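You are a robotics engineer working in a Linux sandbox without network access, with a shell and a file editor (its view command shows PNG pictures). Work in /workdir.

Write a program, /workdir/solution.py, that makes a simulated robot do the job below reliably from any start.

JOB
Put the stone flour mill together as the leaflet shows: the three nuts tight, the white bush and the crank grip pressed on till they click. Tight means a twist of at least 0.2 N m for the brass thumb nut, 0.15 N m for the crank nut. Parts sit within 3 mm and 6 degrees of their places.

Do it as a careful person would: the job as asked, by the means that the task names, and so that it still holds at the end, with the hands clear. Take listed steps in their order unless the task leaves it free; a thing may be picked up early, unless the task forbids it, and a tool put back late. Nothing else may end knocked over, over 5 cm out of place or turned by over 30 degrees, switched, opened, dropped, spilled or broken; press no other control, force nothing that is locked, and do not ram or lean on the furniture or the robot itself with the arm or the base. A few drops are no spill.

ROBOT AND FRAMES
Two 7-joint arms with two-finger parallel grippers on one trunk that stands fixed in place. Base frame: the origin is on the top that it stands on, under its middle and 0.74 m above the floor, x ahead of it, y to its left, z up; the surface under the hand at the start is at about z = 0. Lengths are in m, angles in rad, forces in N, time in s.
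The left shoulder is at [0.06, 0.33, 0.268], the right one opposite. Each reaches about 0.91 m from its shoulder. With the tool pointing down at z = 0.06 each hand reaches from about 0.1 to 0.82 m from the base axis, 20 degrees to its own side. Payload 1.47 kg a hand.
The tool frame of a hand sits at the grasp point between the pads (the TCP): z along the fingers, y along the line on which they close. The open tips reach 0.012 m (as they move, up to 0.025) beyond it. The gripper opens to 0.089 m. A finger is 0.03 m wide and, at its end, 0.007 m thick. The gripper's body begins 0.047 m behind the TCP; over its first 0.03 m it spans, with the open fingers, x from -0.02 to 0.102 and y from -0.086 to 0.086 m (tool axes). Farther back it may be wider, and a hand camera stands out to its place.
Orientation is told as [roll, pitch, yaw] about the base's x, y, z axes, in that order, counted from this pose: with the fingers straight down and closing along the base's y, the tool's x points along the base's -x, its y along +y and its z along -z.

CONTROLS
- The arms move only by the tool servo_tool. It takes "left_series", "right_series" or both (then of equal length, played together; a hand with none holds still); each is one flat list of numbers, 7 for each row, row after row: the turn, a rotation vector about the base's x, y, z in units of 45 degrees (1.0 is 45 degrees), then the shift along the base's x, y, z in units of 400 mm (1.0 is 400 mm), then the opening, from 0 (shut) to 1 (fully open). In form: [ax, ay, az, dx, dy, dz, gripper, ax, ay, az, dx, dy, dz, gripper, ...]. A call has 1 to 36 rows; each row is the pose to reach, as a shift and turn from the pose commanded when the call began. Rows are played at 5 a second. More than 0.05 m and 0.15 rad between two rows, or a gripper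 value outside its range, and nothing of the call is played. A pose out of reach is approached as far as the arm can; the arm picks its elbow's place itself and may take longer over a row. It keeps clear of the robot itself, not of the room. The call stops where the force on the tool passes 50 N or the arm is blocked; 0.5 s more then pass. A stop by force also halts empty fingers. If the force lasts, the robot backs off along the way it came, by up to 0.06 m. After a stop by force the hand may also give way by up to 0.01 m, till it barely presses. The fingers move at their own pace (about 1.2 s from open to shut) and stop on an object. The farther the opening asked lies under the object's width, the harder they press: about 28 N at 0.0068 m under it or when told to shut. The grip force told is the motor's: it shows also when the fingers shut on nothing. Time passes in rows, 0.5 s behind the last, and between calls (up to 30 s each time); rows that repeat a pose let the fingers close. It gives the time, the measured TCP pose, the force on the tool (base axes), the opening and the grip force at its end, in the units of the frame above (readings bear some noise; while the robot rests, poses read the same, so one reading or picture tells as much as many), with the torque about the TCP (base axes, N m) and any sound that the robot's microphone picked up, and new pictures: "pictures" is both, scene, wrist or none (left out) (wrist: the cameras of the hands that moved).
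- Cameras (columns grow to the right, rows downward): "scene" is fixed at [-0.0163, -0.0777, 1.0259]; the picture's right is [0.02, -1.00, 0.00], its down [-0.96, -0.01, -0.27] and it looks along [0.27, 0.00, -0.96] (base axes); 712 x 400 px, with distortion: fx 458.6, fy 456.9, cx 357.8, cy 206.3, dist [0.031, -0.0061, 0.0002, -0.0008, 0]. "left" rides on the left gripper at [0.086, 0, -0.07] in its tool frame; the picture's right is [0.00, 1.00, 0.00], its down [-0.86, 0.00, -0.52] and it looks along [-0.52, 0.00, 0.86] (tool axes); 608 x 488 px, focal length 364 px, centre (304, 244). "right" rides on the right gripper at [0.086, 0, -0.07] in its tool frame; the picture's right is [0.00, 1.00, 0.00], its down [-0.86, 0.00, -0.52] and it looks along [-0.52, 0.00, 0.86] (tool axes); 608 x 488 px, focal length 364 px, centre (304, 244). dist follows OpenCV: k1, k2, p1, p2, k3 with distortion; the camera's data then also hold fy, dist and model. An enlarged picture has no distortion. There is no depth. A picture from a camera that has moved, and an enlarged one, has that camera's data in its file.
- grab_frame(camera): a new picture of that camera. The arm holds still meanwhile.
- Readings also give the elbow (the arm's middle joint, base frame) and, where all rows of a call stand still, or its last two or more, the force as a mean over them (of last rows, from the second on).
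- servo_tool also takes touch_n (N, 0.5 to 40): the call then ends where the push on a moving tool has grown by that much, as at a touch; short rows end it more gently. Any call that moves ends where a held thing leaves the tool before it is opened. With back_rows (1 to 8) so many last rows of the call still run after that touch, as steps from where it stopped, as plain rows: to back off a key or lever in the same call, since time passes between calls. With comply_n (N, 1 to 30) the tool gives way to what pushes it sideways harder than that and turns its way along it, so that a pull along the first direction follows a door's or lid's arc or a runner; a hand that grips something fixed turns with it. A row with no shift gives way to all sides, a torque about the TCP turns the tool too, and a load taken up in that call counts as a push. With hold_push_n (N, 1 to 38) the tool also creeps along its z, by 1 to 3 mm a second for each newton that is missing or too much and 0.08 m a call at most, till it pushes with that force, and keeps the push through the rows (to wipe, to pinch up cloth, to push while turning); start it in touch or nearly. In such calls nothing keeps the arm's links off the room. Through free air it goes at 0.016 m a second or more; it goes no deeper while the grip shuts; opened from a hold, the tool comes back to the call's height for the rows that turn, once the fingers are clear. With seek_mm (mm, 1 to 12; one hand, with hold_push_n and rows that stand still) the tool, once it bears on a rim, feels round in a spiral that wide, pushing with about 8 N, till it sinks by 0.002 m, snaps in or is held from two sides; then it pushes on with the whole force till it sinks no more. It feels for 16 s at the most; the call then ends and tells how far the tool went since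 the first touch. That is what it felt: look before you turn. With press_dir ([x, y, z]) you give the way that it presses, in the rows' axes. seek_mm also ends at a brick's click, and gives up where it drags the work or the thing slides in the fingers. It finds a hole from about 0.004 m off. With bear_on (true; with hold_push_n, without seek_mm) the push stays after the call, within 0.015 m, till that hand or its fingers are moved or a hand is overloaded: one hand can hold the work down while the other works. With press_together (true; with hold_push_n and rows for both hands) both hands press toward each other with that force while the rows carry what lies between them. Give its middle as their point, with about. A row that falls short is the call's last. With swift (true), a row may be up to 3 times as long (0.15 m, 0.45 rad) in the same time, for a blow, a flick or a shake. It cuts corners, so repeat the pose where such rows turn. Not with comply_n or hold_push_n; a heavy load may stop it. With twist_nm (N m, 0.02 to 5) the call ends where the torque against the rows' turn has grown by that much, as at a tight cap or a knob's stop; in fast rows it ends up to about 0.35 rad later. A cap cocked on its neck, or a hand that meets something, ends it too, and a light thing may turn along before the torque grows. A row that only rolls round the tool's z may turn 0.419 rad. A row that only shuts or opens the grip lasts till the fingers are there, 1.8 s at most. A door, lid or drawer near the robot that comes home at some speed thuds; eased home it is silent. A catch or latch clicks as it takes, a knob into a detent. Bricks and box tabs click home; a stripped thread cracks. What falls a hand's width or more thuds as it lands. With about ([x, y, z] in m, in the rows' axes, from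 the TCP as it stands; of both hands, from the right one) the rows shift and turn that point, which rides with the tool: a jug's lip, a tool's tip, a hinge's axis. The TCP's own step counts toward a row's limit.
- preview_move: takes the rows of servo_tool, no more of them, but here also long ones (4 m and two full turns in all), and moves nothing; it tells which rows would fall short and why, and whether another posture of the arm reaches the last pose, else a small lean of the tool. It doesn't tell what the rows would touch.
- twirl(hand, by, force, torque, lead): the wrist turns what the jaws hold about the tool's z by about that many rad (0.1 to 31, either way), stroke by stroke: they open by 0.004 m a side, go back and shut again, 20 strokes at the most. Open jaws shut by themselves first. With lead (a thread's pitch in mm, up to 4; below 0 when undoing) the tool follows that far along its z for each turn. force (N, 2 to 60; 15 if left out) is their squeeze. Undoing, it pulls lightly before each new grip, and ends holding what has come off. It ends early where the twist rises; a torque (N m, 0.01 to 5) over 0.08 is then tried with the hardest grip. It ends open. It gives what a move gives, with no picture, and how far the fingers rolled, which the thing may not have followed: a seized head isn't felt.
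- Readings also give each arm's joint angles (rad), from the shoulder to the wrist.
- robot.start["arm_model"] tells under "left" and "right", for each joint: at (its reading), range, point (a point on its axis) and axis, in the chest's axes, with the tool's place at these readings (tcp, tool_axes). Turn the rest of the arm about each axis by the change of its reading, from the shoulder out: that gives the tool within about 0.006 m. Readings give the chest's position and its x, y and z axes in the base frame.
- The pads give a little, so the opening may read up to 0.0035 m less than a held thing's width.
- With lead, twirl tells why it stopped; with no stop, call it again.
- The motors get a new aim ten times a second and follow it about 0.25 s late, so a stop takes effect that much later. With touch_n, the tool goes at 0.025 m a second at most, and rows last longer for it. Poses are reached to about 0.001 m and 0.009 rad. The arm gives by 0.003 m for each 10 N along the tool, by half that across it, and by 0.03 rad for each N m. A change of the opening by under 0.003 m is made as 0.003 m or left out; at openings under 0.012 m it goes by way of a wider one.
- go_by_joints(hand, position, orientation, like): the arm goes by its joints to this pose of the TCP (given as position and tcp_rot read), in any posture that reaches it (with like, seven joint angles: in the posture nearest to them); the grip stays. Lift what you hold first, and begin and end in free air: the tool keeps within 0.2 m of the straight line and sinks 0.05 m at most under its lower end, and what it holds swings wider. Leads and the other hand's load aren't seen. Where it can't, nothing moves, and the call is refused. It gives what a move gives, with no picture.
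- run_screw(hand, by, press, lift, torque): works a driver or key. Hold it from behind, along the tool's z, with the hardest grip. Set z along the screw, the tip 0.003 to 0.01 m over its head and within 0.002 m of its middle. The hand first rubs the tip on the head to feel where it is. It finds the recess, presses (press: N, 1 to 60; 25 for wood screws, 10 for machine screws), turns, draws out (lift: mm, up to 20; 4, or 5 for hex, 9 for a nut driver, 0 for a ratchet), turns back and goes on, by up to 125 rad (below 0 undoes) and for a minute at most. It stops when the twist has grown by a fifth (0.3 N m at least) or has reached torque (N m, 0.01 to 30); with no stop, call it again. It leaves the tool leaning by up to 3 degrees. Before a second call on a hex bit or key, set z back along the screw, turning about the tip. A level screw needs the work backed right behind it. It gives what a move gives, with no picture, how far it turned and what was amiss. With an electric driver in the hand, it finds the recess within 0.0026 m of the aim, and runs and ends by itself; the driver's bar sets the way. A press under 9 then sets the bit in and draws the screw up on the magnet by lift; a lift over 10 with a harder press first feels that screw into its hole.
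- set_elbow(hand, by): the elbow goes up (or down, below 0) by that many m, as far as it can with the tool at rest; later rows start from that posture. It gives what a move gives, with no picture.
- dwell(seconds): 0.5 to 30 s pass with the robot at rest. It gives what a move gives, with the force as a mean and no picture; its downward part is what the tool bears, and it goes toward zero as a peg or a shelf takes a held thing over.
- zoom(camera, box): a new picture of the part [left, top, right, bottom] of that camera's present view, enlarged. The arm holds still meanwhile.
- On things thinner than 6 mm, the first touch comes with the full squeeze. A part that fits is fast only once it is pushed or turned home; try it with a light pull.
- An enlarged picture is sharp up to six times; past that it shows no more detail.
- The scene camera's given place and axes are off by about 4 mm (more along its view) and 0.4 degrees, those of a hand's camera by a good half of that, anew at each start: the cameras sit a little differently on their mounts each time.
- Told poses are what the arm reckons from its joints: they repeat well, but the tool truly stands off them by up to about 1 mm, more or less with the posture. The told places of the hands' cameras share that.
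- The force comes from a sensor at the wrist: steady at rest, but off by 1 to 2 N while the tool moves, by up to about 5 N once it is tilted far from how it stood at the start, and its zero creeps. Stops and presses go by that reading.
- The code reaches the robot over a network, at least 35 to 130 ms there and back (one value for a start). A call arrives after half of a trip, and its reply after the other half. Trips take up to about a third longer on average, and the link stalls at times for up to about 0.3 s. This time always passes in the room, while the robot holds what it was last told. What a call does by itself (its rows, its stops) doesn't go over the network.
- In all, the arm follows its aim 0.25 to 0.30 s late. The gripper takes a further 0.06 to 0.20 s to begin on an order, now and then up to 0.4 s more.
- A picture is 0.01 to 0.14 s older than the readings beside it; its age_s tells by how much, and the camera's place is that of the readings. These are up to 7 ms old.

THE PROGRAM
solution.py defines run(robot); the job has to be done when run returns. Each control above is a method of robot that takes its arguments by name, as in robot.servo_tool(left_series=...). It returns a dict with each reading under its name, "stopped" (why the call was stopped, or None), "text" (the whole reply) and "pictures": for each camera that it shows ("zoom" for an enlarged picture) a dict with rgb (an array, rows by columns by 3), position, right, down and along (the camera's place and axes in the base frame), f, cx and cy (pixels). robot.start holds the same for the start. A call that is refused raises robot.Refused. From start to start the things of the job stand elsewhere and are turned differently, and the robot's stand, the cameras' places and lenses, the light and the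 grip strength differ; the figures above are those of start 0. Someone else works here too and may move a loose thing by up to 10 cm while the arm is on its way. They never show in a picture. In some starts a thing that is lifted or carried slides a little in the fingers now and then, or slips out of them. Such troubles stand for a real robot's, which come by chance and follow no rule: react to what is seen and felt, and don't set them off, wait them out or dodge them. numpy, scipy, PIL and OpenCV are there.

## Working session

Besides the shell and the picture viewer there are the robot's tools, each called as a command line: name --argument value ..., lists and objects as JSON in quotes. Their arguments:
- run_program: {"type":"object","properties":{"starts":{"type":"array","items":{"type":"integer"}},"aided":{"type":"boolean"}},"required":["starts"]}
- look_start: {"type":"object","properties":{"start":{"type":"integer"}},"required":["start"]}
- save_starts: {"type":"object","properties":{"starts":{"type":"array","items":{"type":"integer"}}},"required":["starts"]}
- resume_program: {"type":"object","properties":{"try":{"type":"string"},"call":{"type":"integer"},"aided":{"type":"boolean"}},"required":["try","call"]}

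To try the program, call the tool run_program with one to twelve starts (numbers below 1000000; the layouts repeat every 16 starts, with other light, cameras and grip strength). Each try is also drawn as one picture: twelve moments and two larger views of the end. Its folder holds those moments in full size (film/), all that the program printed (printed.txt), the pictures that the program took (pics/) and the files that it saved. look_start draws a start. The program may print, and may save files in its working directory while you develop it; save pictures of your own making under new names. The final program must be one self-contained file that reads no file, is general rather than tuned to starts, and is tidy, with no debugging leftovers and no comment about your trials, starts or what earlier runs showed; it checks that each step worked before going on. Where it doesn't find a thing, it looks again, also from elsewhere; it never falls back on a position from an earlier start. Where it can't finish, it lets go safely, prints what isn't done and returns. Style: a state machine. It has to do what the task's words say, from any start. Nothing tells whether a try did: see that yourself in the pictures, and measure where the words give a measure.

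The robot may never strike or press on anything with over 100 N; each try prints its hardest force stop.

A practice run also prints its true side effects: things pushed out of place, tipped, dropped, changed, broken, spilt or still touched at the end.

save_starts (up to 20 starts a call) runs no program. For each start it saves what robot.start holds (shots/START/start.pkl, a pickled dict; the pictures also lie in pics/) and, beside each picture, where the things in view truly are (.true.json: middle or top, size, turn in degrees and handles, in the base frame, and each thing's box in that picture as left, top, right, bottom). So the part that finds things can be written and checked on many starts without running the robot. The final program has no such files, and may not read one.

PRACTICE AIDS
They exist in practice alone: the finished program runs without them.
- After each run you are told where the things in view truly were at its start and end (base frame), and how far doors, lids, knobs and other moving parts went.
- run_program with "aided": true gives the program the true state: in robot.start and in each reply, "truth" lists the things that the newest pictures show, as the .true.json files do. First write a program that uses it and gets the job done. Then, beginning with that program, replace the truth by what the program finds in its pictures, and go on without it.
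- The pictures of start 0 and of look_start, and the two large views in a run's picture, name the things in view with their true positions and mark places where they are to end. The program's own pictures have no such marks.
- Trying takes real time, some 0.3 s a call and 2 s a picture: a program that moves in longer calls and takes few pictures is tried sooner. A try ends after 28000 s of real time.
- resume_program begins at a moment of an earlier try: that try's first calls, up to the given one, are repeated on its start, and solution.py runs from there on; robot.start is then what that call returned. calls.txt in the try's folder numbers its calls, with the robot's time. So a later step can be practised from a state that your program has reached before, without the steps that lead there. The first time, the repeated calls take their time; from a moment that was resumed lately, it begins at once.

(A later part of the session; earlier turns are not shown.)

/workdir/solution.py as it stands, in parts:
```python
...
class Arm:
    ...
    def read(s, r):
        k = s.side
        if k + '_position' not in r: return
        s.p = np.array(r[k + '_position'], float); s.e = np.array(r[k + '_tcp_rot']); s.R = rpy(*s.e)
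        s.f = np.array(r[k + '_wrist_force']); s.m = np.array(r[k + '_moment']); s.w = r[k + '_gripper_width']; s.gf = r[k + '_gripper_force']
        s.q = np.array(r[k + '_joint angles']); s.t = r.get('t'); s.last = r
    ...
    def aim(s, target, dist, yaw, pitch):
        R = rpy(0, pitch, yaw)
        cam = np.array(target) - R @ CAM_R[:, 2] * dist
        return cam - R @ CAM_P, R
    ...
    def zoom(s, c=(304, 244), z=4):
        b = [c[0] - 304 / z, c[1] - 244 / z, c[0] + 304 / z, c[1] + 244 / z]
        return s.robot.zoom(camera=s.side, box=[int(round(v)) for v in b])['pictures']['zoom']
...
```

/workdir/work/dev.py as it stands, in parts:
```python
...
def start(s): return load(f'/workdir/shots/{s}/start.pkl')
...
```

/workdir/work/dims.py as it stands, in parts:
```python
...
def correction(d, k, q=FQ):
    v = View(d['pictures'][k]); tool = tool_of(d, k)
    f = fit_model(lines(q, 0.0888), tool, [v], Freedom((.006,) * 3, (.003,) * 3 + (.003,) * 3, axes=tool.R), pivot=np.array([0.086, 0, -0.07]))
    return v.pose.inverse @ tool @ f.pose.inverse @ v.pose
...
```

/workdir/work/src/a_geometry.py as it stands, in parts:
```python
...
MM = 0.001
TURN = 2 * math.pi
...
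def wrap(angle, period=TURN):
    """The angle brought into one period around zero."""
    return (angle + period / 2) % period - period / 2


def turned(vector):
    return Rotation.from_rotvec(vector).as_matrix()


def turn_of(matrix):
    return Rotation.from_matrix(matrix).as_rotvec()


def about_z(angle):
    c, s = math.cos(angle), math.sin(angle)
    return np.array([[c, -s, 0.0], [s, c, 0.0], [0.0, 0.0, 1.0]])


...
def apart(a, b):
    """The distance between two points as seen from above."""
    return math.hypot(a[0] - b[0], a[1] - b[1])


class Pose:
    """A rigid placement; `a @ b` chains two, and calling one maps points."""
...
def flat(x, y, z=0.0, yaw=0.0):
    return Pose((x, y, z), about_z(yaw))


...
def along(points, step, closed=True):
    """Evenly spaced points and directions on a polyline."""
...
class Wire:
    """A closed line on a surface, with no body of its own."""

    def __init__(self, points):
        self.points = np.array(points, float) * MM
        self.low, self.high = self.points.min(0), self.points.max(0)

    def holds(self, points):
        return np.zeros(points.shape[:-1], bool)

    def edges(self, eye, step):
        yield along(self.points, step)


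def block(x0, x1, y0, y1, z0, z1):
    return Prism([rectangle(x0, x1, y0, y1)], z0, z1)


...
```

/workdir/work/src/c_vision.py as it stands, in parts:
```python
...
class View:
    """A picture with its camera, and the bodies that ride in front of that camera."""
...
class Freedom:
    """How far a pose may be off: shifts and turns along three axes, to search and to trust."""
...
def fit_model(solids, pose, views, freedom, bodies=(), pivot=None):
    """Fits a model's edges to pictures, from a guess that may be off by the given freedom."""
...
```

View /workdir/work/m.png

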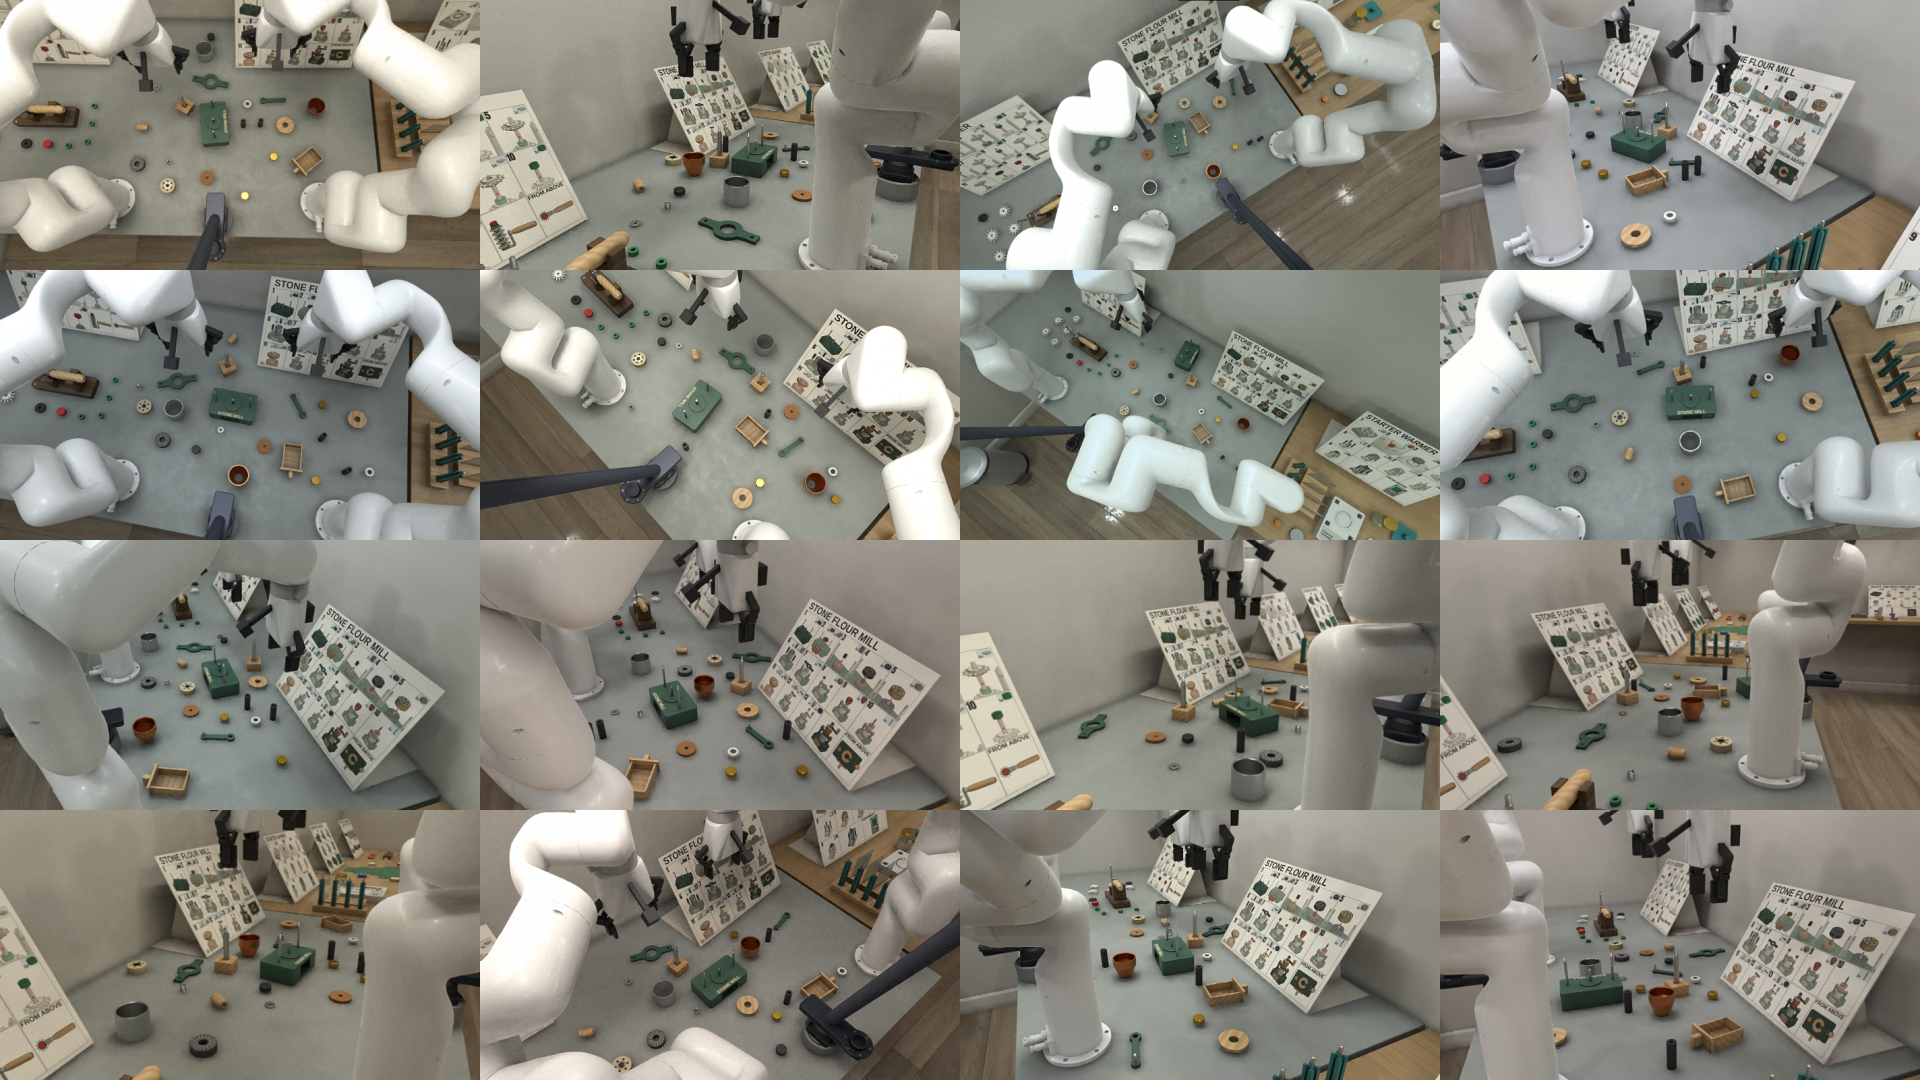

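```bash
cd /workdir/work; cat > src/d_arm.py <<'E'


# ---------------------------------------------------------------- the arms

OPEN = 0.0888
DOWN = np.diag([-1.0, 1.0, -1.0])
EYE = np.array([0.086, 0.0, -0.07])
SIDES = ("left", "right")


class Trouble(Exception):
    """A step did not go as it should; the state machine decides what comes next."""


def hand_pose(p, yaw, pitch=0.0):
    """A tool pose with the fingers down, pitched about the line on which they close."""
    return Pose(p, about_z(yaw) @ turned((0.0, pitch, 0.0)) @ DOWN)


def tip_length(opening):
    """How far the finger tips reach beyond the TCP."""
    return math.sqrt(0.055 ** 2 - (0.035465 - (OPEN - opening) / 2) ** 2) - 0.030


def line(start, goal, step=0.04, turn=0.13):
    """Rows from one pose straight to another."""
    swing = turn_of(goal.R @ start.R.T)
    count = max(1, math.ceil(np.linalg.norm(goal.p - start.p) / step), math.ceil(np.linalg.norm(swing) / turn))
    return [Pose(start.p + (goal.p - start.p) * share, turned(swing * share) @ start.R)
            for share in np.arange(1, count + 1) / count]


def fingers(opening):
    """The two fingers as solids in the tool's frame."""
    half, tip = opening / 2 / MM, tip_length(opening) / MM
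    return [block(-15, 15, *sorted((side * half, side * (half + thick))), tip - high, tip - low)
            for side in (-1, 1) for thick, low, high in ((7, 0, 11), (14, 11, 62))]


def finger_lines(opening):
    """The straight edges of the fingers that their own camera sees."""
    half, tip = opening / 2 / MM, tip_length(opening) / MM - 1.5
    lines = []
    for s in (-1, 1):
        lines += [[(-10, s * half, tip), (10, s * half, tip)],
                  [(-14, s * half, tip - 5), (-14, s * half, tip - 32)],
                  [(15, s * (half + 6.95), tip - 5), (15, s * (half + 6.95), tip - 16)]]
    return [Wire(points, closed=False) for points in lines]


class Arm:
    """One arm: its latest readings, the pose it was last told, and its camera."""

    def __init__(self, robot, side):
        self.robot, self.side = robot, side
        self.sign = 1 if side == "left" else -1
        self.shoulder = np.add(robot.start["chest position"], robot.start["arm_model"][side]["point"][0])
        self.correction = Pose()
        self.opening = OPEN
        self.note(robot.start)
        self.aim = self.tool

    def note(self, reply):
        def reading(name):
            return np.array(reply[f"{self.side}_{name}"], float)

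        self.tool = Pose(reading("position"), Rotation.from_euler("xyz", reading("tcp_rot")).as_matrix() @ DOWN)
        self.force, self.moment = reading("wrist_force"), reading("moment")
        self.joints = reading("joint angles")
        self.width = float(reading("gripper_width"))
        self.reply = reply
        return reply

    # -- posture

    def bearing(self, p):
        return math.atan2(p[1] - self.shoulder[1], p[0] - self.shoulder[0])

    def wind(self, pose):
        """How far the last joint is wound at a pose; its ends lie near 0 and a full turn."""
        return (pose.yaw - self.bearing(pose.p)) % TURN

    def present_wind(self):
        by_joint = math.pi + self.sign * self.joints[6]
        return by_joint + wrap(self.wind(self.aim) - by_joint)

    def spare_reach(self, pose):
        """How far the wrist stays from the arm's full stretch."""
        wrist = pose((0.0, 0.0, -0.247)) - self.shoulder
        return 0.644 - math.hypot(math.hypot(wrist[0], wrist[1]) - 0.076, wrist[2])

    def crossing(self, start, goal, wind=None):
        """Rows across the table that go round the arm's own base and never over-wind the wrist."""
        corners = [start.p, goal.p]
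        straight = np.linspace(start.p, goal.p, 20)[:, :2] - self.shoulder[:2]
        nearest = straight[np.linalg.norm(straight, axis=1).argmin()]
        if np.linalg.norm(nearest) < min(0.22, apart(start.p, self.shoulder), apart(goal.p, self.shoulder)) - 0.01:
            corners.insert(1, np.array([self.shoulder[0] + 0.33, self.shoulder[1], (start.p[2] + goal.p[2]) / 2]))
        marks = np.cumsum([0.0] + [np.linalg.norm(b - a) + 1e-6 for a, b in zip(corners, corners[1:])])
        winds = (self.wind(start) if wind is None else wind, self.wind(goal))
        tilts = [about_z(-pose.yaw) @ pose.R for pose in (start, goal)]
        tilting = turn_of(tilts[1] @ tilts[0].T)

        def at(share):
            p = np.array([np.interp(share * marks[-1], marks, axis) for axis in np.transpose(corners)])
            yaw = self.bearing(p) + winds[0] + (winds[1] - winds[0]) * share
            return Pose(p, about_z(yaw) @ turned(tilting * share) @ tilts[0])

        shares = np.linspace(0, 1, 25)
        poses = [at(share) for share in shares]
        lengths = [max(np.linalg.norm(b.p - a.p) / 0.042, np.linalg.norm(turn_of(b.R @ a.R.T)) / 0.132, 1e-6)
                   for a, b in zip(poses, poses[1:])]
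        lengths = np.cumsum([0.0] + lengths)
        return [at(share) for share in np.interp(np.linspace(0, 1, math.ceil(lengths[-1]) + 1)[1:] * lengths[-1],
                                                 lengths, shares)]

    # -- motion

    def series(self, rows):
        values = []
        for pose in rows:
            values += [*turn_of(pose.R @ self.aim.R.T) / (math.pi / 4), *(pose.p - self.aim.p) / 0.4,
                       min(max(self.opening / OPEN, 0.0), 1.0)]
        return [float(value) for value in values]

    def portion(self, rows):
        """How many of the rows one call can take."""
        for count, pose in enumerate(rows[:36]):
            if np.linalg.norm(turn_of(pose.R @ self.aim.R.T)) > 2.9:
                return count
        return min(len(rows), 36)

    def arrived(self, reply, goal):
        """Takes in a reply and tells whether the tool got to where it was sent."""
        self.note(reply)
        off, twist = self.tool.p - goal.p, turn_of(self.tool.R @ goal.R.T)
        there = not reply["stopped"] and np.linalg.norm(off) < 4 * MM and np.linalg.norm(twist) < 0.04
        self.aim = Pose(goal.p + 0.15 * off, turned(0.15 * twist) @ goal.R) if there else self.tool
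        return there

    def play(self, rows, look=False, **options):
        """Plays rows and tells whether all of them were reached."""
        while True:
            count = self.portion(rows)
            now, rows = rows[:count], rows[count:]
            reply = self.robot.servo_tool(**{f"{self.side}_series": self.series(now)}, **options,
                                          pictures="wrist" if look and not rows else "none")
            if not self.arrived(reply, now[-1]):
                return False
            if not rows:
                return True

    def move(self, goal, step=0.04, turn=0.13, **options):
        return self.play(line(self.aim, goal, step, turn), **options)

    def set_opening(self, opening, **options):
        self.opening = opening
        self.play([self.aim], **options)

    def straighten(self, goal):
        """Goes by the joints to a pose, in the plain elbow-up posture."""
        like = [-self.sign * self.bearing(goal.p), 0.0, 0.0, 2.0, 0.0, 1.4, self.sign * (self.wind(goal) - math.pi)]
        orientation = Rotation.from_matrix(goal.R @ DOWN).as_euler("xyz")
        try:
            reply = self.robot.go_by_joints(hand=self.side, position=goal.p.tolist(),
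                                            orientation=orientation.tolist(), like=like)
        except self.robot.Refused:
            return self.play(self.crossing(self.aim, goal, self.present_wind()))
        return self.arrived(reply, goal)

    # -- the camera

    def view_of(self, picture):
        return View(picture, self.correction, [(fingers(self.width), self.tool)])

    def picture(self):
        """The picture that came with the last move, or else a new one."""
        if self.side not in self.reply["pictures"]:
            self.reply["pictures"].update(self.robot.grab_frame(camera=self.side)["pictures"])
        return self.reply["pictures"][self.side]

    def view(self):
        return self.view_of(self.picture())

    def close_view(self, points, margin=4 * MM):
        """An enlarged picture that takes in the given points."""
        eye = self.tool(EYE)
        axes = self.tool.R @ np.array([[0, -0.856, -0.517], [1, 0, 0], [0, -0.517, 0.856]])
        local = (np.asarray(points) - eye) @ axes
        size = np.array([608.0, 488.0])
        pixels = np.clip(local[:, :2] / local[:, 2:] * 363.5 + size / 2, 0, size)
        span = np.ptp(pixels, axis=0) + 2 * margin * 363.5 / local[:, 2].mean()
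        half = size / 2 * np.clip((span / size).max(), 1 / 6, 1.0)
        middle = np.clip((pixels.min(0) + pixels.max(0)) / 2, half, size - half)
        box = [int(round(value)) for value in (*(middle - half), *(middle + half))]
        return self.view_of(self.robot.zoom(camera=self.side, box=box)["pictures"]["zoom"])

    def calibrate(self):
        """Finds how the camera sits on its mount from where it sees the open fingers."""
        view = View(self.picture())
        freedom = Freedom((7 * MM,) * 3, (3 * MM,) * 3 + (0.003,) * 3, axes=self.tool.R)
        fit = fit_model(finger_lines(OPEN), self.tool, [view], freedom, pivot=EYE)
        self.correction = view.pose.inverse @ self.tool @ fit.pose.inverse @ view.pose
        return fit


def play_together(paths, look=False):
    """Plays a path for each arm at the same time and tells whether both were reached."""
    length = max(map(len, paths.values()))
    paths = {arm: rows + rows[-1:] * (length - len(rows)) for arm, rows in paths.items()}
    while length:
        count = min(arm.portion(rows) for arm, rows in paths.items())
        length -= count
        series = {f"{arm.side}_series": arm.series(rows[:count]) for arm, rows in paths.items()}
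        reply = next(iter(paths)).robot.servo_tool(**series, pictures="wrist" if look and not length else "none")
        if not all([arm.arrived(reply, rows[count - 1]) for arm, rows in paths.items()]):
            return False
        paths = {arm: rows[count:] for arm, rows in paths.items()}
    return True
E
python3 - <<'E'
import re
p='/workdir/work/src/a_geometry.py'
s=open(p).read()
s=s.replace('''    """A closed line on a surface, with no body of its own."""

    def __init__(self, points):
        self.points = np.array(points, float) * MM
''','''    """A line on a surface, with no body of its own."""

    def __init__(self, points, closed=True):
        self.points, self.closed = np.array(points, float) * MM, closed
''').replace("        yield along(self.points, step)\n","        yield along(self.points, step, self.closed)\n")
open(p,'w').write(s)
E
cat > build.py <<'E'
#!/usr/bin/env python3
"""build.py [extra files...] -> /workdir/solution.py"""
import sys, glob, os
here = os.path.dirname(os.path.abspath(__file__))
text = ''.join(open(f).read() for f in sorted(glob.glob(here + '/src/*.py')))
for f in sys.argv[1:]:
    text += '\n\n' + open(os.path.join(here, f)).read()
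open('/workdir/solution.py', 'w').write(text)
print(len(text.splitlines()), 'lines')
E
cat > exp6.py <<'E'
import pickle
np.set_printoptions(precision=3, suppress=True, linewidth=170)
def shot(arm, pic=None):
    return dict(pic or arm.picture(), side=arm.side, tool=(arm.tool.p, arm.tool.R), w=arm.width)
def run(robot):
    L, R = arms = [Arm(robot, side) for side in SIDES]
    out = [shot(a) for a in arms] + [dict(robot.start['pictures']['scene'], side='scene')]
    play_together({a: line(a.aim, hand_pose((min(a.aim.p[0], 0.42), a.aim.p[1], 0.36), a.aim.yaw)) for a in arms})
    stops = [(0.24, 0.0), (0.45, 0.10), (0.24, 0.22), (0.45, 0.34), (0.32, 0.48)]
    def station(a, x, y): return hand_pose((x, a.sign * (y + 0.10), 0.33), a.sign * math.pi / 2, 0.35)
    plan = {L: [station(L, x, y) for x, y in stops], R: [station(R, x, y + 0.08) for x, y in stops[::-1]]}
    for a in (R, L):
        print(a.side, a.straighten(plan[a][0]), a.joints, a.reply['t'], a.reply['stopped'])
    out += [shot(a) for a in arms]
    for i in range(1, 5):
        ok = play_together({a: a.crossing(a.aim, plan[a][i], a.present_wind()) for a in arms}, look=True)
        print(ok, L.joints, R.joints, L.reply['t'], L.reply['stopped'])
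        out += [shot(a) for a in arms]
    pickle.dump(out, open('survey.pkl', 'wb'))
E
python3 build.py exp6.py; python3 -c "
import sys; sys.path.insert(0,'/workdir/work')
from dev import *
class Rb: pass
r=Rb(); r.start=start(6)
for side in SIDES:
    a=Arm(r,side); t=time.time(); f=a.calibrate(); print(f.share,f.count,a.correction.p*1000,turn_of(a.correction.R)*1000,time.time()-t, a.present_wind(), a.shoulder)
    rows=a.crossing(a.aim,hand_pose((0.1,-0.1,0.3),-1.57,0.35),a.present_wind())
    print(len(rows),max(np.linalg.norm(b.p-c.p) for b,c in zip(rows,rows[1:])),max(np.linalg.norm(turn_of(b.R@c.R.T)) for b,c in zip(rows,rows[1:])))
"
```

```text
672 lines
0.9054054054054054 74 [-1.52  -0.845  0.619] [ 1.026 -2.855 -8.419] 0.13155126571655273 0.6842436635914018 [0.06  0.33  0.268]
36 0.01067420284045214 0.13141924011444991
0.7837837837837838 74 [-2.209 -0.05   1.071] [1.117 3.26  4.153] 0.04434704780578613 1.2402020358156443 [ 0.06  -0.33   0.268]
36 0.02773661149206696 0.13286589338377944
```

run_program --starts '[0,1,2,3,4,5,6,7]'

```text
start 0: the program ran to its end; ended at 17 s after 9 calls; force stops 0; side effects: none; picture: runs/010_start0/film.png
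truly, at the start (base frame, m): mill base middle [0.313, 0.021, 0.06], turned 7.0 degrees; flour drawer middle [0.187, -0.286, 0.017], turned -141.0 degrees; cork pad middle [0.133, 0.039, 0.004], turned 16.0 degrees; bed stone middle [0.173, 0.271, 0.008], turned -176.0 degrees; stone spring middle [0.182, 0.167, 0.008], turned 134.0 degrees; runner stone middle [0.103, 0.164, 0.01], turned -118.0 degrees; stone casing middle [0.588, 0.067, 0.026], turned -161.0 degrees; mill pillar middle [0.32, -0.136, 0.027], turned 153.0 degrees; mill pillar middle [0.317, -0.077, 0.027], turned 51.0 degrees; mill bridge middle [0.481, 0.043, 0.004], turned 79.0 degrees; grain hopper middle [0.375, -0.322, 0.028], turned -171.0 degrees; hopper lid middle [0.319, -0.222, 0.007], turned 124.0 degrees; drive shaft middle [0.377, 0.125, 0.062], turned -120.0 degrees; mill crank middle [0.413, -0.182, 0.013], turned -87.0 degrees; crank washer middle [0.453, 0.235, 0.003], turned -80.0 degrees; brass thumb nut middle [0.075, -0.087, 0.009], turned 62.0 degrees
truly, at the end (base frame, m): mill base middle [0.313, 0.021, 0.06], turned 7.0 degrees; flour drawer middle [0.187, -0.286, 0.017], turned -141.0 degrees; cork pad middle [0.133, 0.039, 0.004], turned 16.0 degrees; bed stone middle [0.173, 0.271, 0.008], turned -176.0 degrees; stone spring middle [0.182, 0.167, 0.008], turned 134.0 degrees; runner stone middle [0.103, 0.164, 0.01], turned -118.0 degrees; stone casing middle [0.588, 0.067, 0.026], turned -161.0 degrees; mill pillar middle [0.32, -0.136, 0.027], turned 153.0 degrees; mill pillar middle [0.317, -0.077, 0.027], turned 51.0 degrees; mill bridge middle [0.481, 0.043, 0.004], turned 79.0 degrees; grain hopper middle [0.375, -0.322, 0.028], turned -171.0 degrees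; hopper lid middle [0.319, -0.222, 0.007], turned 124.0 degrees; drive shaft middle [0.377, 0.125, 0.062], turned -120.0 degrees; mill crank middle [0.413, -0.182, 0.013], turned -87.0 degrees; crank washer middle [0.453, 0.235, 0.003], turned -80.0 degrees; brass thumb nut middle [0.075, -0.087, 0.009], turned 62.0 degrees
right True [-1.133  0.049  0.12   1.672  0.182  1.719 -2.587] 4.7 None
left True [ 0.752 -0.871 -0.03   2.527  0.248  1.258 -0.885] 7.4 None
True [ 0.698 -0.34  -0.48   2.107  0.197  1.26  -1.384] [-0.906 -0.003  0.291  1.751  0.286  1.599 -2.208] 9.4 None
True [ 0.389 -1.155 -0.398  2.524 -0.023  1.663 -1.37 ] [-0.972 -0.843  0.143  2.402  0.339  1.84  -2.409] 11.3 None
True [ 0.805 -0.374 -1.07   1.929  0.016  1.478 -1.796] [-0.927 -0.403  0.689  2.061  0.588  1.522 -1.929] 13.9 None
True [ 0.56  -0.609 -1.119  1.918 -0.227  1.682 -2.011] [-0.593 -1.208  0.407  2.491  0.742  1.913 -1.813] 16.6 None

start 1: the program ran to its end; ended at 16 s after 9 calls; force stops 0; side effects: none; picture: runs/010_start1/film.png
truly, at the start (base frame, m): mill base middle [0.359, 0.025, 0.06], turned -86.0 degrees; cork pad middle [0.183, 0.135, 0.004], turned 169.0 degrees; stone spring middle [0.426, 0.338, 0.008], turned -161.0 degrees; runner stone middle [0.579, 0.121, 0.01], turned 179.0 degrees; stone casing middle [0.308, 0.233, 0.026], turned -158.0 degrees; mill pillar middle [0.279, -0.079, 0.027], turned 80.0 degrees; mill pillar middle [0.494, -0.041, 0.027], turned -86.0 degrees; mill bridge middle [0.264, 0.35, 0.004], turned -2.0 degrees; grain hopper middle [0.479, 0.156, 0.028], turned 150.0 degrees; hopper lid middle [0.425, -0.242, 0.007], turned -95.0 degrees; drive shaft middle [0.453, 0.065, 0.062], turned -77.0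 degrees; mill crank middle [0.303, -0.166, 0.013], turned 43.0 degrees; crank washer middle [0.442, 0.423, 0.003], turned -1.0 degrees; brass thumb nut middle [0.262, 0.044, 0.009], turned 31.0 degrees; brass thumb nut middle [0.059, -0.137, 0.009], turned 71.0 degrees; shaft bush middle [0.237, -0.042, 0.008], turned 0.0 degrees
truly, at the end (base frame, m): mill base middle [0.359, 0.025, 0.06], turned -86.0 degrees; flour drawer middle [0.121, -0.011, 0.017], turned 88.0 degrees; cork pad middle [0.183, 0.135, 0.004], turned 169.0 degrees; stone spring middle [0.426, 0.338, 0.008], turned -161.0 degrees; runner stone middle [0.579, 0.121, 0.01], turned 179.0 degrees; stone casing middle [0.308, 0.233, 0.026], turned -158.0 degrees; mill pillar middle [0.279, -0.079, 0.027], turned 80.0 degrees; mill pillar middle [0.494, -0.041, 0.027], turned -86.0 degrees; mill bridge middle [0.264, 0.35, 0.004], turned -2.0 degrees; grain hopper middle [0.479, 0.156, 0.028], turned 150.0 degrees; hopper lid middle [0.425, -0.242, 0.007], turned -95.0 degrees; drive shaft middle [0.453, 0.065, 0.062], turned -77.0 degrees; mill crank middle [0.303, -0.166, 0.013], turned 43.0 degrees; crank washer middle [0.442, 0.423, 0.003], turned -1.0 degrees; brass thumb nut middle [0.262, 0.044, 0.009], turned 31.0 degrees; brass thumb nut middle [0.059, -0.137, 0.009], turned 71.0 degrees
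right True [-1.204  0.047  0.197  1.674  0.178  1.717 -2.578] 4.0 None
left True [ 0.763 -0.873 -0.035  2.527  0.239  1.255 -0.883] 6.5 None
True [ 0.709 -0.346 -0.483  2.108  0.187  1.257 -1.374] [-0.977 -0.003  0.361  1.751  0.283  1.6   -2.206] 9.3 None
True [ 0.4   -1.152 -0.403  2.52  -0.024  1.665 -1.361] [-0.974 -0.838  0.148  2.398  0.34   1.84  -2.41 ] 12.0 None
True [ 0.792 -0.36  -1.063  1.923  0.026  1.48  -1.805] [-0.916 -0.396  0.682  2.056  0.583  1.522 -1.922] 14.1 None
True [ 0.548 -0.6   -1.112  1.92  -0.22   1.679 -2.019] [-0.6   -1.215  0.403  2.494  0.745  1.915 -1.817] 15.9 None

start 2: the program ran to its end; ended at 16 s after 9 calls; force stops 0; side effects: none; picture: runs/010_start2/film.png
truly, at the start (base frame, m): mill base middle [0.324, 0.064, 0.06], turned -20.0 degrees; flour drawer middle [0.327, -0.062, 0.017], turned -87.0 degrees; cork pad middle [0.333, 0.209, 0.004], turned -18.0 degrees; bed stone middle [0.446, 0.229, 0.008], turned -96.0 degrees; runner stone middle [0.45, -0.051, 0.01], turned -81.0 degrees; stone casing middle [0.198, 0.26, 0.026], turned 26.0 degrees; mill pillar middle [0.134, -0.251, 0.027], turned -5.0 degrees; mill pillar middle [0.144, -0.204, 0.027], turned -9.0 degrees; mill bridge middle [0.48, 0.355, 0.004], turned -73.0 degrees; grain hopper middle [0.12, 0.001, 0.028], turned 83.0 degrees; hopper lid middle [0.374, -0.192, 0.007], turned -28.0 degrees; drive shaft middle [0.471, 0.11, 0.062], turned -66.0 degrees; mill crank middle [0.411, -0.287, 0.013], turned 156.0 degrees; crank washer middle [0.203, 0.432, 0.003], turned 87.0 degrees; brass thumb nut middle [0.508, -0.298, 0.009], turned 2.0 degrees; brass thumb nut middle [0.161, -0.141, 0.009], turned 153.0 degrees
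truly, at the end (base frame, m): mill base middle [0.324, 0.064, 0.06], turned -20.0 degrees; flour drawer middle [0.327, -0.062, 0.017], turned -87.0 degrees; cork pad middle [0.333, 0.209, 0.004], turned -18.0 degrees; bed stone middle [0.446, 0.229, 0.008], turned -96.0 degrees; runner stone middle [0.45, -0.051, 0.01], turned -81.0 degrees; stone casing middle [0.198, 0.26, 0.026], turned 26.0 degrees; mill pillar middle [0.134, -0.251, 0.027], turned -5.0 degrees; mill pillar middle [0.144, -0.204, 0.027], turned -9.0 degrees; mill bridge middle [0.48, 0.355, 0.004], turned -73.0 degrees; grain hopper middle [0.12, 0.001, 0.028], turned 83.0 degrees; hopper lid middle [0.374, -0.192, 0.007], turned -28.0 degrees; drive shaft middle [0.471, 0.11, 0.062], turned -66.0 degrees; mill crank middle [0.411, -0.287, 0.013], turned 156.0 degrees; crank washer middle [0.203, 0.432, 0.003], turned 87.0 degrees; brass thumb nut middle [0.508, -0.298, 0.009], turned 2.0 degrees; brass thumb nut middle [0.161, -0.141, 0.009], turned 153.0 degrees
right True [-0.918  0.049 -0.101  1.67   0.188  1.721 -2.588] 4.3 None
left True [ 0.754 -0.874 -0.031  2.529  0.248  1.255 -0.888] 6.9 None
True [ 0.7   -0.335 -0.48   2.1    0.192  1.267 -1.386] [-0.698  0.002  0.084  1.745  0.281  1.604 -2.21 ] 9.1 None
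True [ 0.389 -1.154 -0.4    2.524 -0.019  1.663 -1.368] [-0.745 -0.82   0.01   2.405  0.269  1.794 -2.283] 11.7 None
True [ 0.794 -0.372 -1.058  1.929  0.016  1.477 -1.794] [-0.635 -0.337  0.466  2.07   0.494  1.461 -1.847] 14.3 None
True [ 0.55  -0.604 -1.114  1.922 -0.22   1.681 -2.016] [-0.398 -1.148  0.346  2.517  0.674  1.794 -1.688] 16.3 None

start 3: the program ran to its end; ended at 17 s after 9 calls; force stops 0; side effects: none; picture: runs/010_start3/film.png
truly, at the start (base frame, m): mill base middle [0.353, -0.084, 0.06], turned 114.0 degrees; flour drawer middle [0.298, -0.255, 0.017], turned 88.0 degrees; bed stone middle [0.163, 0.0, 0.008], turned 26.0 degrees; stone spring middle [0.426, 0.22, 0.008], turned 138.0 degrees; runner stone middle [0.493, 0.282, 0.01], turned -140.0 degrees; stone casing middle [0.416, 0.081, 0.026], turned -83.0 degrees; mill pillar middle [0.428, -0.282, 0.027], turned 139.0 degrees; mill pillar middle [0.387, -0.283, 0.027], turned 53.0 degrees; mill bridge middle [0.547, 0.113, 0.004], turned 44.0 degrees; hopper lid middle [0.188, -0.405, 0.007], turned 26.0 degrees; drive shaft middle [0.477, -0.045, 0.062], turned -64.0 degrees; mill crank middle [0.429, -0.221, 0.013], turned 151.0 degrees; brass thumb nut middle [0.214, -0.157, 0.009], turned 72.0 degrees; brass thumb nut middle [0.193, -0.084, 0.009], turned -1.0 degrees; shaft bush middle [0.272, -0.398, 0.008], turned -82.0 degrees; crank nut middle [0.263, 0.087, 0.009], turned 36.0 degrees
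truly, at the end (base frame, m): mill base middle [0.353, -0.084, 0.06], turned 114.0 degrees; flour drawer middle [0.298, -0.255, 0.017], turned 88.0 degrees; bed stone middle [0.163, 0.0, 0.008], turned 26.0 degrees; stone spring middle [0.426, 0.22, 0.008], turned 138.0 degrees; runner stone middle [0.493, 0.282, 0.01], turned -140.0 degrees; stone casing middle [0.416, 0.081, 0.026], turned -83.0 degrees; mill pillar middle [0.428, -0.282, 0.027], turned 139.0 degrees; mill pillar middle [0.387, -0.283, 0.027], turned 53.0 degrees; mill bridge middle [0.547, 0.113, 0.004], turned 44.0 degrees; grain hopper middle [0.115, -0.082, 0.028], turned -1.0 degrees; hopper lid middle [0.188, -0.405, 0.007], turned 26.0 degrees; drive shaft middle [0.477, -0.045, 0.062], turned -64.0 degrees; mill crank middle [0.429, -0.221, 0.013], turned 151.0 degrees; crank washer middle [0.204, 0.141, 0.003], turned -126.0 degrees; brass thumb nut middle [0.214, -0.157, 0.009], turned 72.0 degrees; brass thumb nut middle [0.193, -0.084, 0.009], turned -1.0 degrees
right True [-0.997  0.045 -0.021  1.677  0.183  1.716 -2.588] 4.7 None
left True [ 0.756 -0.873 -0.03   2.525  0.244  1.26  -0.883] 7.2 None
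True [ 0.702 -0.337 -0.482  2.101  0.195  1.262 -1.389] [-0.773 -0.005  0.161  1.752  0.283  1.597 -2.206] 9.3 None
True [ 0.391 -1.152 -0.401  2.522 -0.021  1.665 -1.367] [-0.819 -0.826  0.052  2.407  0.295  1.806 -2.323] 11.2 None
True [ 0.796 -0.374 -1.059  1.934  0.017  1.473 -1.794] [-0.71  -0.351  0.527  2.07   0.517  1.475 -1.868] 14.0 None
True [ 0.553 -0.607 -1.114  1.92  -0.222  1.682 -2.011] [-0.463 -1.161  0.37   2.505  0.698  1.831 -1.733] 16.6 None

start 4: the program ran to its end; ended at 16 s after 9 calls; force stops 0; side effects: none; picture: runs/010_start4/film.png
truly, at the start (base frame, m): mill base middle [0.351, 0.034, 0.06], turned -91.0 degrees; flour drawer middle [0.21, -0.175, 0.017], turned -88.0 degrees; cork pad middle [0.244, -0.087, 0.004], turned 160.0 degrees; bed stone middle [0.204, 0.232, 0.008], turned 166.0 degrees; stone spring middle [0.367, 0.357, 0.008], turned 139.0 degrees; runner stone middle [0.301, 0.318, 0.01], turned -53.0 degrees; stone casing middle [0.303, 0.214, 0.026], turned -118.0 degrees; mill pillar middle [0.209, -0.34, 0.027], turned 119.0 degrees; mill pillar middle [0.3, -0.258, 0.027], turned -79.0 degrees; mill bridge middle [0.413, 0.24, 0.004], turned -67.0 degrees; grain hopper middle [0.133, -0.025, 0.028], turned 25.0 degrees; hopper lid middle [0.385, -0.365, 0.007], turned -179.0 degrees; drive shaft middle [0.489, 0.08, 0.062], turned -56.0 degrees; mill crank middle [0.4, -0.173, 0.013], turned 34.0 degrees; crank washer middle [0.272, 0.06, 0.003], turned 35.0 degrees; brass thumb nut middle [0.166, -0.254, 0.009], turned 156.0 degrees
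truly, at the end (base frame, m): mill base middle [0.351, 0.034, 0.06], turned -91.0 degrees; flour drawer middle [0.21, -0.175, 0.017], turned -88.0 degrees; cork pad middle [0.244, -0.087, 0.004], turned 160.0 degrees; bed stone middle [0.204, 0.232, 0.008], turned 166.0 degrees; stone spring middle [0.367, 0.357, 0.008], turned 139.0 degrees; runner stone middle [0.301, 0.318, 0.01], turned -53.0 degrees; stone casing middle [0.303, 0.214, 0.026], turned -118.0 degrees; mill pillar middle [0.209, -0.34, 0.027], turned 119.0 degrees; mill pillar middle [0.3, -0.258, 0.027], turned -79.0 degrees; mill bridge middle [0.413, 0.24, 0.004], turned -67.0 degrees; grain hopper middle [0.133, -0.025, 0.028], turned 25.0 degrees; hopper lid middle [0.385, -0.365, 0.007], turned -179.0 degrees; drive shaft middle [0.489, 0.08, 0.062], turned -56.0 degrees; mill crank middle [0.4, -0.173, 0.013], turned 34.0 degrees; crank washer middle [0.272, 0.06, 0.003], turned 35.0 degrees; brass thumb nut middle [0.166, -0.254, 0.009], turned 156.0 degrees
right True [-1.166  0.047  0.159  1.674  0.176  1.716 -2.581] 4.8 None
left True [ 0.757 -0.869 -0.033  2.524  0.244  1.26  -0.888] 7.5 None
True [ 0.7   -0.337 -0.48   2.103  0.194  1.262 -1.386] [-0.941 -0.002  0.323  1.749  0.286  1.602 -2.206] 9.9 None
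True [ 0.391 -1.155 -0.401  2.524 -0.021  1.663 -1.368] [-0.977 -0.843  0.15   2.402  0.34   1.84  -2.41 ] 11.9 None
True [ 0.813 -0.37  -1.079  1.92   0.017  1.485 -1.794] [-0.932 -0.398  0.696  2.053  0.585  1.529 -1.929] 13.8 None
True [ 0.559 -0.616 -1.114  1.92  -0.229  1.682 -2.005] [-0.6   -1.213  0.41   2.491  0.744  1.915 -1.817] 15.8 None

start 5: the program ran to its end; ended at 16 s after 9 calls; force stops 0; side effects: none; picture: runs/010_start5/film.png
truly, at the start (base frame, m): mill base middle [0.221, 0.074, 0.06], turned -171.0 degrees; flour drawer middle [0.287, -0.107, 0.017], turned 2.0 degrees; cork pad middle [0.424, -0.14, 0.004], turned 174.0 degrees; bed stone middle [0.354, 0.379, 0.008], turned 152.0 degrees; stone spring middle [0.071, 0.22, 0.008], turned 124.0 degrees; runner stone middle [0.195, 0.328, 0.01], turned -25.0 degrees; stone casing middle [0.52, 0.075, 0.026], turned -96.0 degrees; mill pillar middle [0.359, -0.095, 0.027], turned 112.0 degrees; mill pillar middle [0.107, 0.006, 0.027], turned -91.0 degrees; mill bridge middle [0.425, 0.103, 0.004], turned 100.0 degrees; grain hopper middle [0.3, -0.335, 0.028], turned 52.0 degrees; hopper lid middle [0.124, -0.219, 0.007], turned -172.0 degrees; drive shaft middle [0.416, -0.008, 0.062], turned -87.0 degrees; mill crank middle [0.341, -0.217, 0.013], turned -9.0 degrees; crank washer middle [0.325, 0.278, 0.003], turned 33.0 degrees; brass thumb nut middle [0.192, -0.224, 0.009], turned 18.0 degrees
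truly, at the end (base frame, m): mill base middle [0.221, 0.074, 0.06], turned -171.0 degrees; flour drawer middle [0.287, -0.107, 0.017], turned 2.0 degrees; cork pad middle [0.424, -0.14, 0.004], turned 174.0 degrees; bed stone middle [0.354, 0.379, 0.008], turned 152.0 degrees; stone spring middle [0.071, 0.22, 0.008], turned 124.0 degrees; runner stone middle [0.195, 0.328, 0.01], turned -25.0 degrees; stone casing middle [0.52, 0.075, 0.026], turned -96.0 degrees; mill pillar middle [0.359, -0.095, 0.027], turned 112.0 degrees; mill pillar middle [0.107, 0.006, 0.027], turned -91.0 degrees; mill bridge middle [0.425, 0.103, 0.004], turned 100.0 degrees; grain hopper middle [0.3, -0.335, 0.028], turned 52.0 degrees; hopper lid middle [0.124, -0.219, 0.007], turned -172.0 degrees; drive shaft middle [0.416, -0.008, 0.062], turned -87.0 degrees; mill crank middle [0.341, -0.217, 0.013], turned -9.0 degrees; crank washer middle [0.325, 0.278, 0.003], turned 33.0 degrees; brass thumb nut middle [0.192, -0.224, 0.009], turned 18.0 degrees
right True [-0.937  0.047 -0.082  1.672  0.188  1.723 -2.59 ] 5.3 None
left True [ 0.747 -0.873 -0.024  2.527  0.251  1.257 -0.888] 7.8 None
True [ 0.691 -0.335 -0.473  2.1    0.197  1.265 -1.388] [-0.716 -0.003  0.101  1.751  0.284  1.6   -2.208] 9.9 None
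True [ 0.398 -1.155 -0.401  2.524 -0.026  1.665 -1.358] [-0.75  -0.824  0.01   2.409  0.272  1.794 -2.281] 11.9 None
True [ 0.791 -0.356 -1.063  1.922  0.028  1.484 -1.806] [-0.642 -0.339  0.473  2.07   0.497  1.464 -1.845] 14.1 None
True [ 0.546 -0.597 -1.115  1.918 -0.213  1.679 -2.021] [-0.41  -1.148  0.353  2.513  0.681  1.801 -1.696] 16.2 None

start 6: the program ran to its end; ended at 19 s after 9 calls; force stops 0; side effects: none; picture: runs/010_start6/film.png
truly, at the start (base frame, m): mill base middle [0.58, -0.131, 0.06], turned 9.0 degrees; flour drawer middle [0.273, -0.432, 0.017], turned -20.0 degrees; cork pad middle [0.386, 0.087, 0.004], turned 108.0 degrees; bed stone middle [0.297, 0.131, 0.008], turned 11.0 degrees; stone spring middle [0.538, 0.025, 0.008], turned -172.0 degrees; runner stone middle [0.161, -0.041, 0.01], turned -32.0 degrees; stone casing middle [0.299, -0.161, 0.026], turned -31.0 degrees; mill pillar middle [0.234, -0.653, 0.027], turned 158.0 degrees; mill pillar middle [0.236, -0.567, 0.027], turned 80.0 degrees; mill bridge middle [0.203, -0.225, 0.004], turned 82.0 degrees; grain hopper middle [0.419, -0.565, 0.028], turned -5.0 degrees; hopper lid middle [0.073, -0.534, 0.007], turned 65.0 degrees; drive shaft middle [0.473, -0.232, 0.062], turned -78.0 degrees; mill crank middle [0.477, -0.429, 0.013], turned -98.0 degrees; crank washer middle [0.511, 0.129, 0.003], turned 140.0 degrees; brass thumb nut middle [0.378, -0.452, 0.009], turned 17.0 degrees
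truly, at the end (base frame, m): mill base middle [0.58, -0.131, 0.06], turned 9.0 degrees; flour drawer middle [0.273, -0.432, 0.017], turned -20.0 degrees; stone spring middle [0.538, 0.025, 0.008], turned -172.0 degrees; runner stone middle [0.161, -0.041, 0.01], turned -32.0 degrees; stone casing middle [0.299, -0.161, 0.026], turned -31.0 degrees; mill pillar middle [0.234, -0.653, 0.027], turned 158.0 degrees; mill pillar middle [0.236, -0.567, 0.027], turned 80.0 degrees; mill bridge middle [0.203, -0.225, 0.004], turned 82.0 degrees; grain hopper middle [0.419, -0.565, 0.028], turned -5.0 degrees; hopper lid middle [0.073, -0.534, 0.007], turned 65.0 degrees; drive shaft middle [0.473, -0.232, 0.062], turned -78.0 degrees; mill crank middle [0.477, -0.429, 0.013], turned -98.0 degrees; crank washer middle [0.511, 0.129, 0.003], turned 140.0 degrees; brass thumb nut middle [0.156, -0.43, 0.009], turned 168.0 degrees; brass thumb nut middle [0.378, -0.452, 0.009], turned 17.0 degrees; shaft bush middle [0.369, -0.361, 0.008], turned -101.0 degrees
right True [-0.963  0.051 -0.052  1.669  0.183  1.723 -2.588] 7.0 None
left True [ 0.756 -0.871 -0.033  2.525  0.25   1.258 -0.888] 9.5 None
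True [ 0.698 -0.337 -0.476  2.101  0.192  1.262 -1.381] [-0.742  0.     0.129  1.747  0.283  1.604 -2.204] 11.7 None
True [ 0.401 -1.159 -0.405  2.525 -0.028  1.665 -1.358] [-0.785 -0.833  0.035  2.41   0.284  1.799 -2.302] 13.7 None
True [ 0.794 -0.367 -1.061  1.927  0.021  1.48  -1.801] [-0.667 -0.342  0.489  2.072  0.508  1.47  -1.861] 16.3 None
True [ 0.553 -0.604 -1.114  1.922 -0.222  1.677 -2.012] [-0.435 -1.15   0.367  2.505  0.686  1.813 -1.71 ] 19.0 None

start 7: the program ran to its end; ended at 17 s after 9 calls; force stops 0; side effects: none; picture: runs/010_start7/film.png
truly, at the start (base frame, m): mill base middle [0.351, -0.073, 0.06], turned -97.0 degrees; flour drawer middle [0.08, -0.141, 0.017], turned -177.0 degrees; cork pad middle [0.121, -0.006, 0.004], turned 172.0 degrees; bed stone middle [0.202, 0.277, 0.008], turned 52.0 degrees; stone spring middle [0.338, 0.211, 0.008], turned 166.0 degrees; runner stone middle [0.345, 0.139, 0.01], turned -106.0 degrees; stone casing middle [0.227, -0.048, 0.026], turned -55.0 degrees; mill pillar middle [0.476, -0.137, 0.027], turned -95.0 degrees; mill pillar middle [0.388, -0.272, 0.027], turned -179.0 degrees; mill bridge middle [0.422, 0.273, 0.004], turned -88.0 degrees; grain hopper middle [0.445, -0.399, 0.028], turned 116.0 degrees; hopper lid middle [0.293, -0.433, 0.007], turned -123.0 degrees; drive shaft middle [0.449, -0.066, 0.062], turned -82.0 degrees; mill crank middle [0.497, 0.026, 0.013], turned 102.0 degrees; crank washer middle [0.558, 0.068, 0.003], turned -152.0 degrees; brass thumb nut middle [0.348, -0.271, 0.009], turned 173.0 degrees
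truly, at the end (base frame, m): mill base middle [0.351, -0.073, 0.06], turned -97.0 degrees; flour drawer middle [0.08, -0.141, 0.017], turned -177.0 degrees; cork pad middle [0.121, -0.006, 0.004], turned 172.0 degrees; bed stone middle [0.202, 0.277, 0.008], turned 52.0 degrees; stone spring middle [0.338, 0.211, 0.008], turned 166.0 degrees; runner stone middle [0.345, 0.139, 0.01], turned -106.0 degrees; stone casing middle [0.227, -0.048, 0.026], turned -55.0 degrees; mill pillar middle [0.476, -0.137, 0.027], turned -95.0 degrees; mill pillar middle [0.388, -0.272, 0.027], turned -179.0 degrees; mill bridge middle [0.422, 0.273, 0.004], turned -88.0 degrees; grain hopper middle [0.445, -0.399, 0.028], turned 116.0 degrees; hopper lid middle [0.293, -0.433, 0.007], turned -123.0 degrees; drive shaft middle [0.449, -0.066, 0.062], turned -82.0 degrees; mill crank middle [0.497, 0.026, 0.013], turned 102.0 degrees; crank washer middle [0.558, 0.068, 0.003], turned -152.0 degrees; brass thumb nut middle [0.348, -0.271, 0.009], turned 173.0 degrees
right True [-0.93   0.047 -0.089  1.674  0.188  1.719 -2.592] 4.8 None
left True [ 0.75  -0.871 -0.03   2.524  0.246  1.262 -0.888] 7.4 None
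True [ 0.693 -0.34  -0.475  2.108  0.197  1.257 -1.386] [-0.71  -0.002  0.094  1.749  0.284  1.602 -2.21 ] 10.4 None
True [ 0.4   -1.161 -0.407  2.525 -0.026  1.662 -1.361] [-0.757 -0.831  0.016  2.412  0.272  1.796 -2.288] 12.3 None
True [ 0.794 -0.351 -1.066  1.918  0.031  1.487 -1.808] [-0.62  -0.332  0.456  2.07   0.487  1.461 -1.84 ] 14.2 None
True [ 0.543 -0.602 -1.11   1.923 -0.218  1.677 -2.018] [-0.408 -1.14   0.356  2.505  0.675  1.799 -1.695] 16.9 None
```

```bash
cd /workdir/work; cat > exp7.py <<'E'
survey_run = run
def run(robot):
    global Arm
    made = []
    Old = Arm
    class Keep(Old):
        def __init__(self, *a):
            super().__init__(*a); made.append(self)
    Arm = Keep
    survey_run(robot)
    L, R = made
    T = {}
    for t in robot.start['truth']: T.setdefault(t['name'], t)
    which = {0.366: 'mill base', 0.284: 'mill base', 0.339: 'drive shaft', 0.084: 'mill crank', 0.324: 'flour drawer', 0.297: 'mill bridge', 0.35: 'mill base', 0.197: 'drive shaft'}[round(T['mill base']['centre'][0], 3)]
    out = []
    play_together({a: a.crossing(a.aim, hand_pose((0.25, a.sign * 0.55, 0.33), a.sign * 2.0), a.present_wind()) for a in made})
    for name in (which, 'hopper lid'):
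        if name not in T: continue
        t = T[name]; c = np.array(t['centre']); top = t['foot_top_z'][1]
        a = L if c[1] > 0 else R
        near = min(apart(c, T[n]['centre']) for n in ('mill base', 'drive shaft') if n in T and n != name)
        low = max(top + 0.03, 0.085 if near > 0.17 else 0.15)
        if c[0] > 0.45: low = max(low, 0.15)
        winds = [0.8, 2.37, 3.94, 5.5]
        a.play(a.crossing(a.aim, hand_pose((c[0], c[1], 0.3), a.bearing(c) + winds[0]), a.present_wind()))
        box = flat(c[0], c[1], 0, math.radians(t['yaw']))(np.array([(x, y, z) for x in (-.5, .5) for y in (-.5, .5) for z in (0, 1)]) * (t['size'][0], t['size'][1], top))
        for i, w in enumerate(winds):
            for z in (low + 0.07, low) if i % 2 == 0 else (low, low + 0.07):
                goal = hand_pose((c[0], c[1], z), a.bearing(c) + w)
                if not a.play(a.crossing(a.aim, goal, a.present_wind())): print('short', a.reply['stopped'])
                got = []
                a.view_of = lambda pic: got.append(pic)
                a.close_view(box)
                out.append(dict(shot(a, got[0]), name=name, truth=t))
        a.move(hand_pose((c[0], c[1], 0.3), a.aim.yaw))
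        a.play(a.crossing(a.aim, hand_pose((0.25, a.sign * 0.55, 0.33), a.sign * 2.0), a.present_wind()))
    pickle.dump(out, open('multi.pkl', 'wb'))
E
sed -i 's/^        print(a.side, a.straighten(plan\[a\]\[0\]).*/        a.straighten(plan[a][0])/; s/^        print(ok, L.joints.*/        if not ok: print(L.reply["text"])/' exp6.py; python3 build.py exp6.py exp7.py
```

```text
711 lines
```

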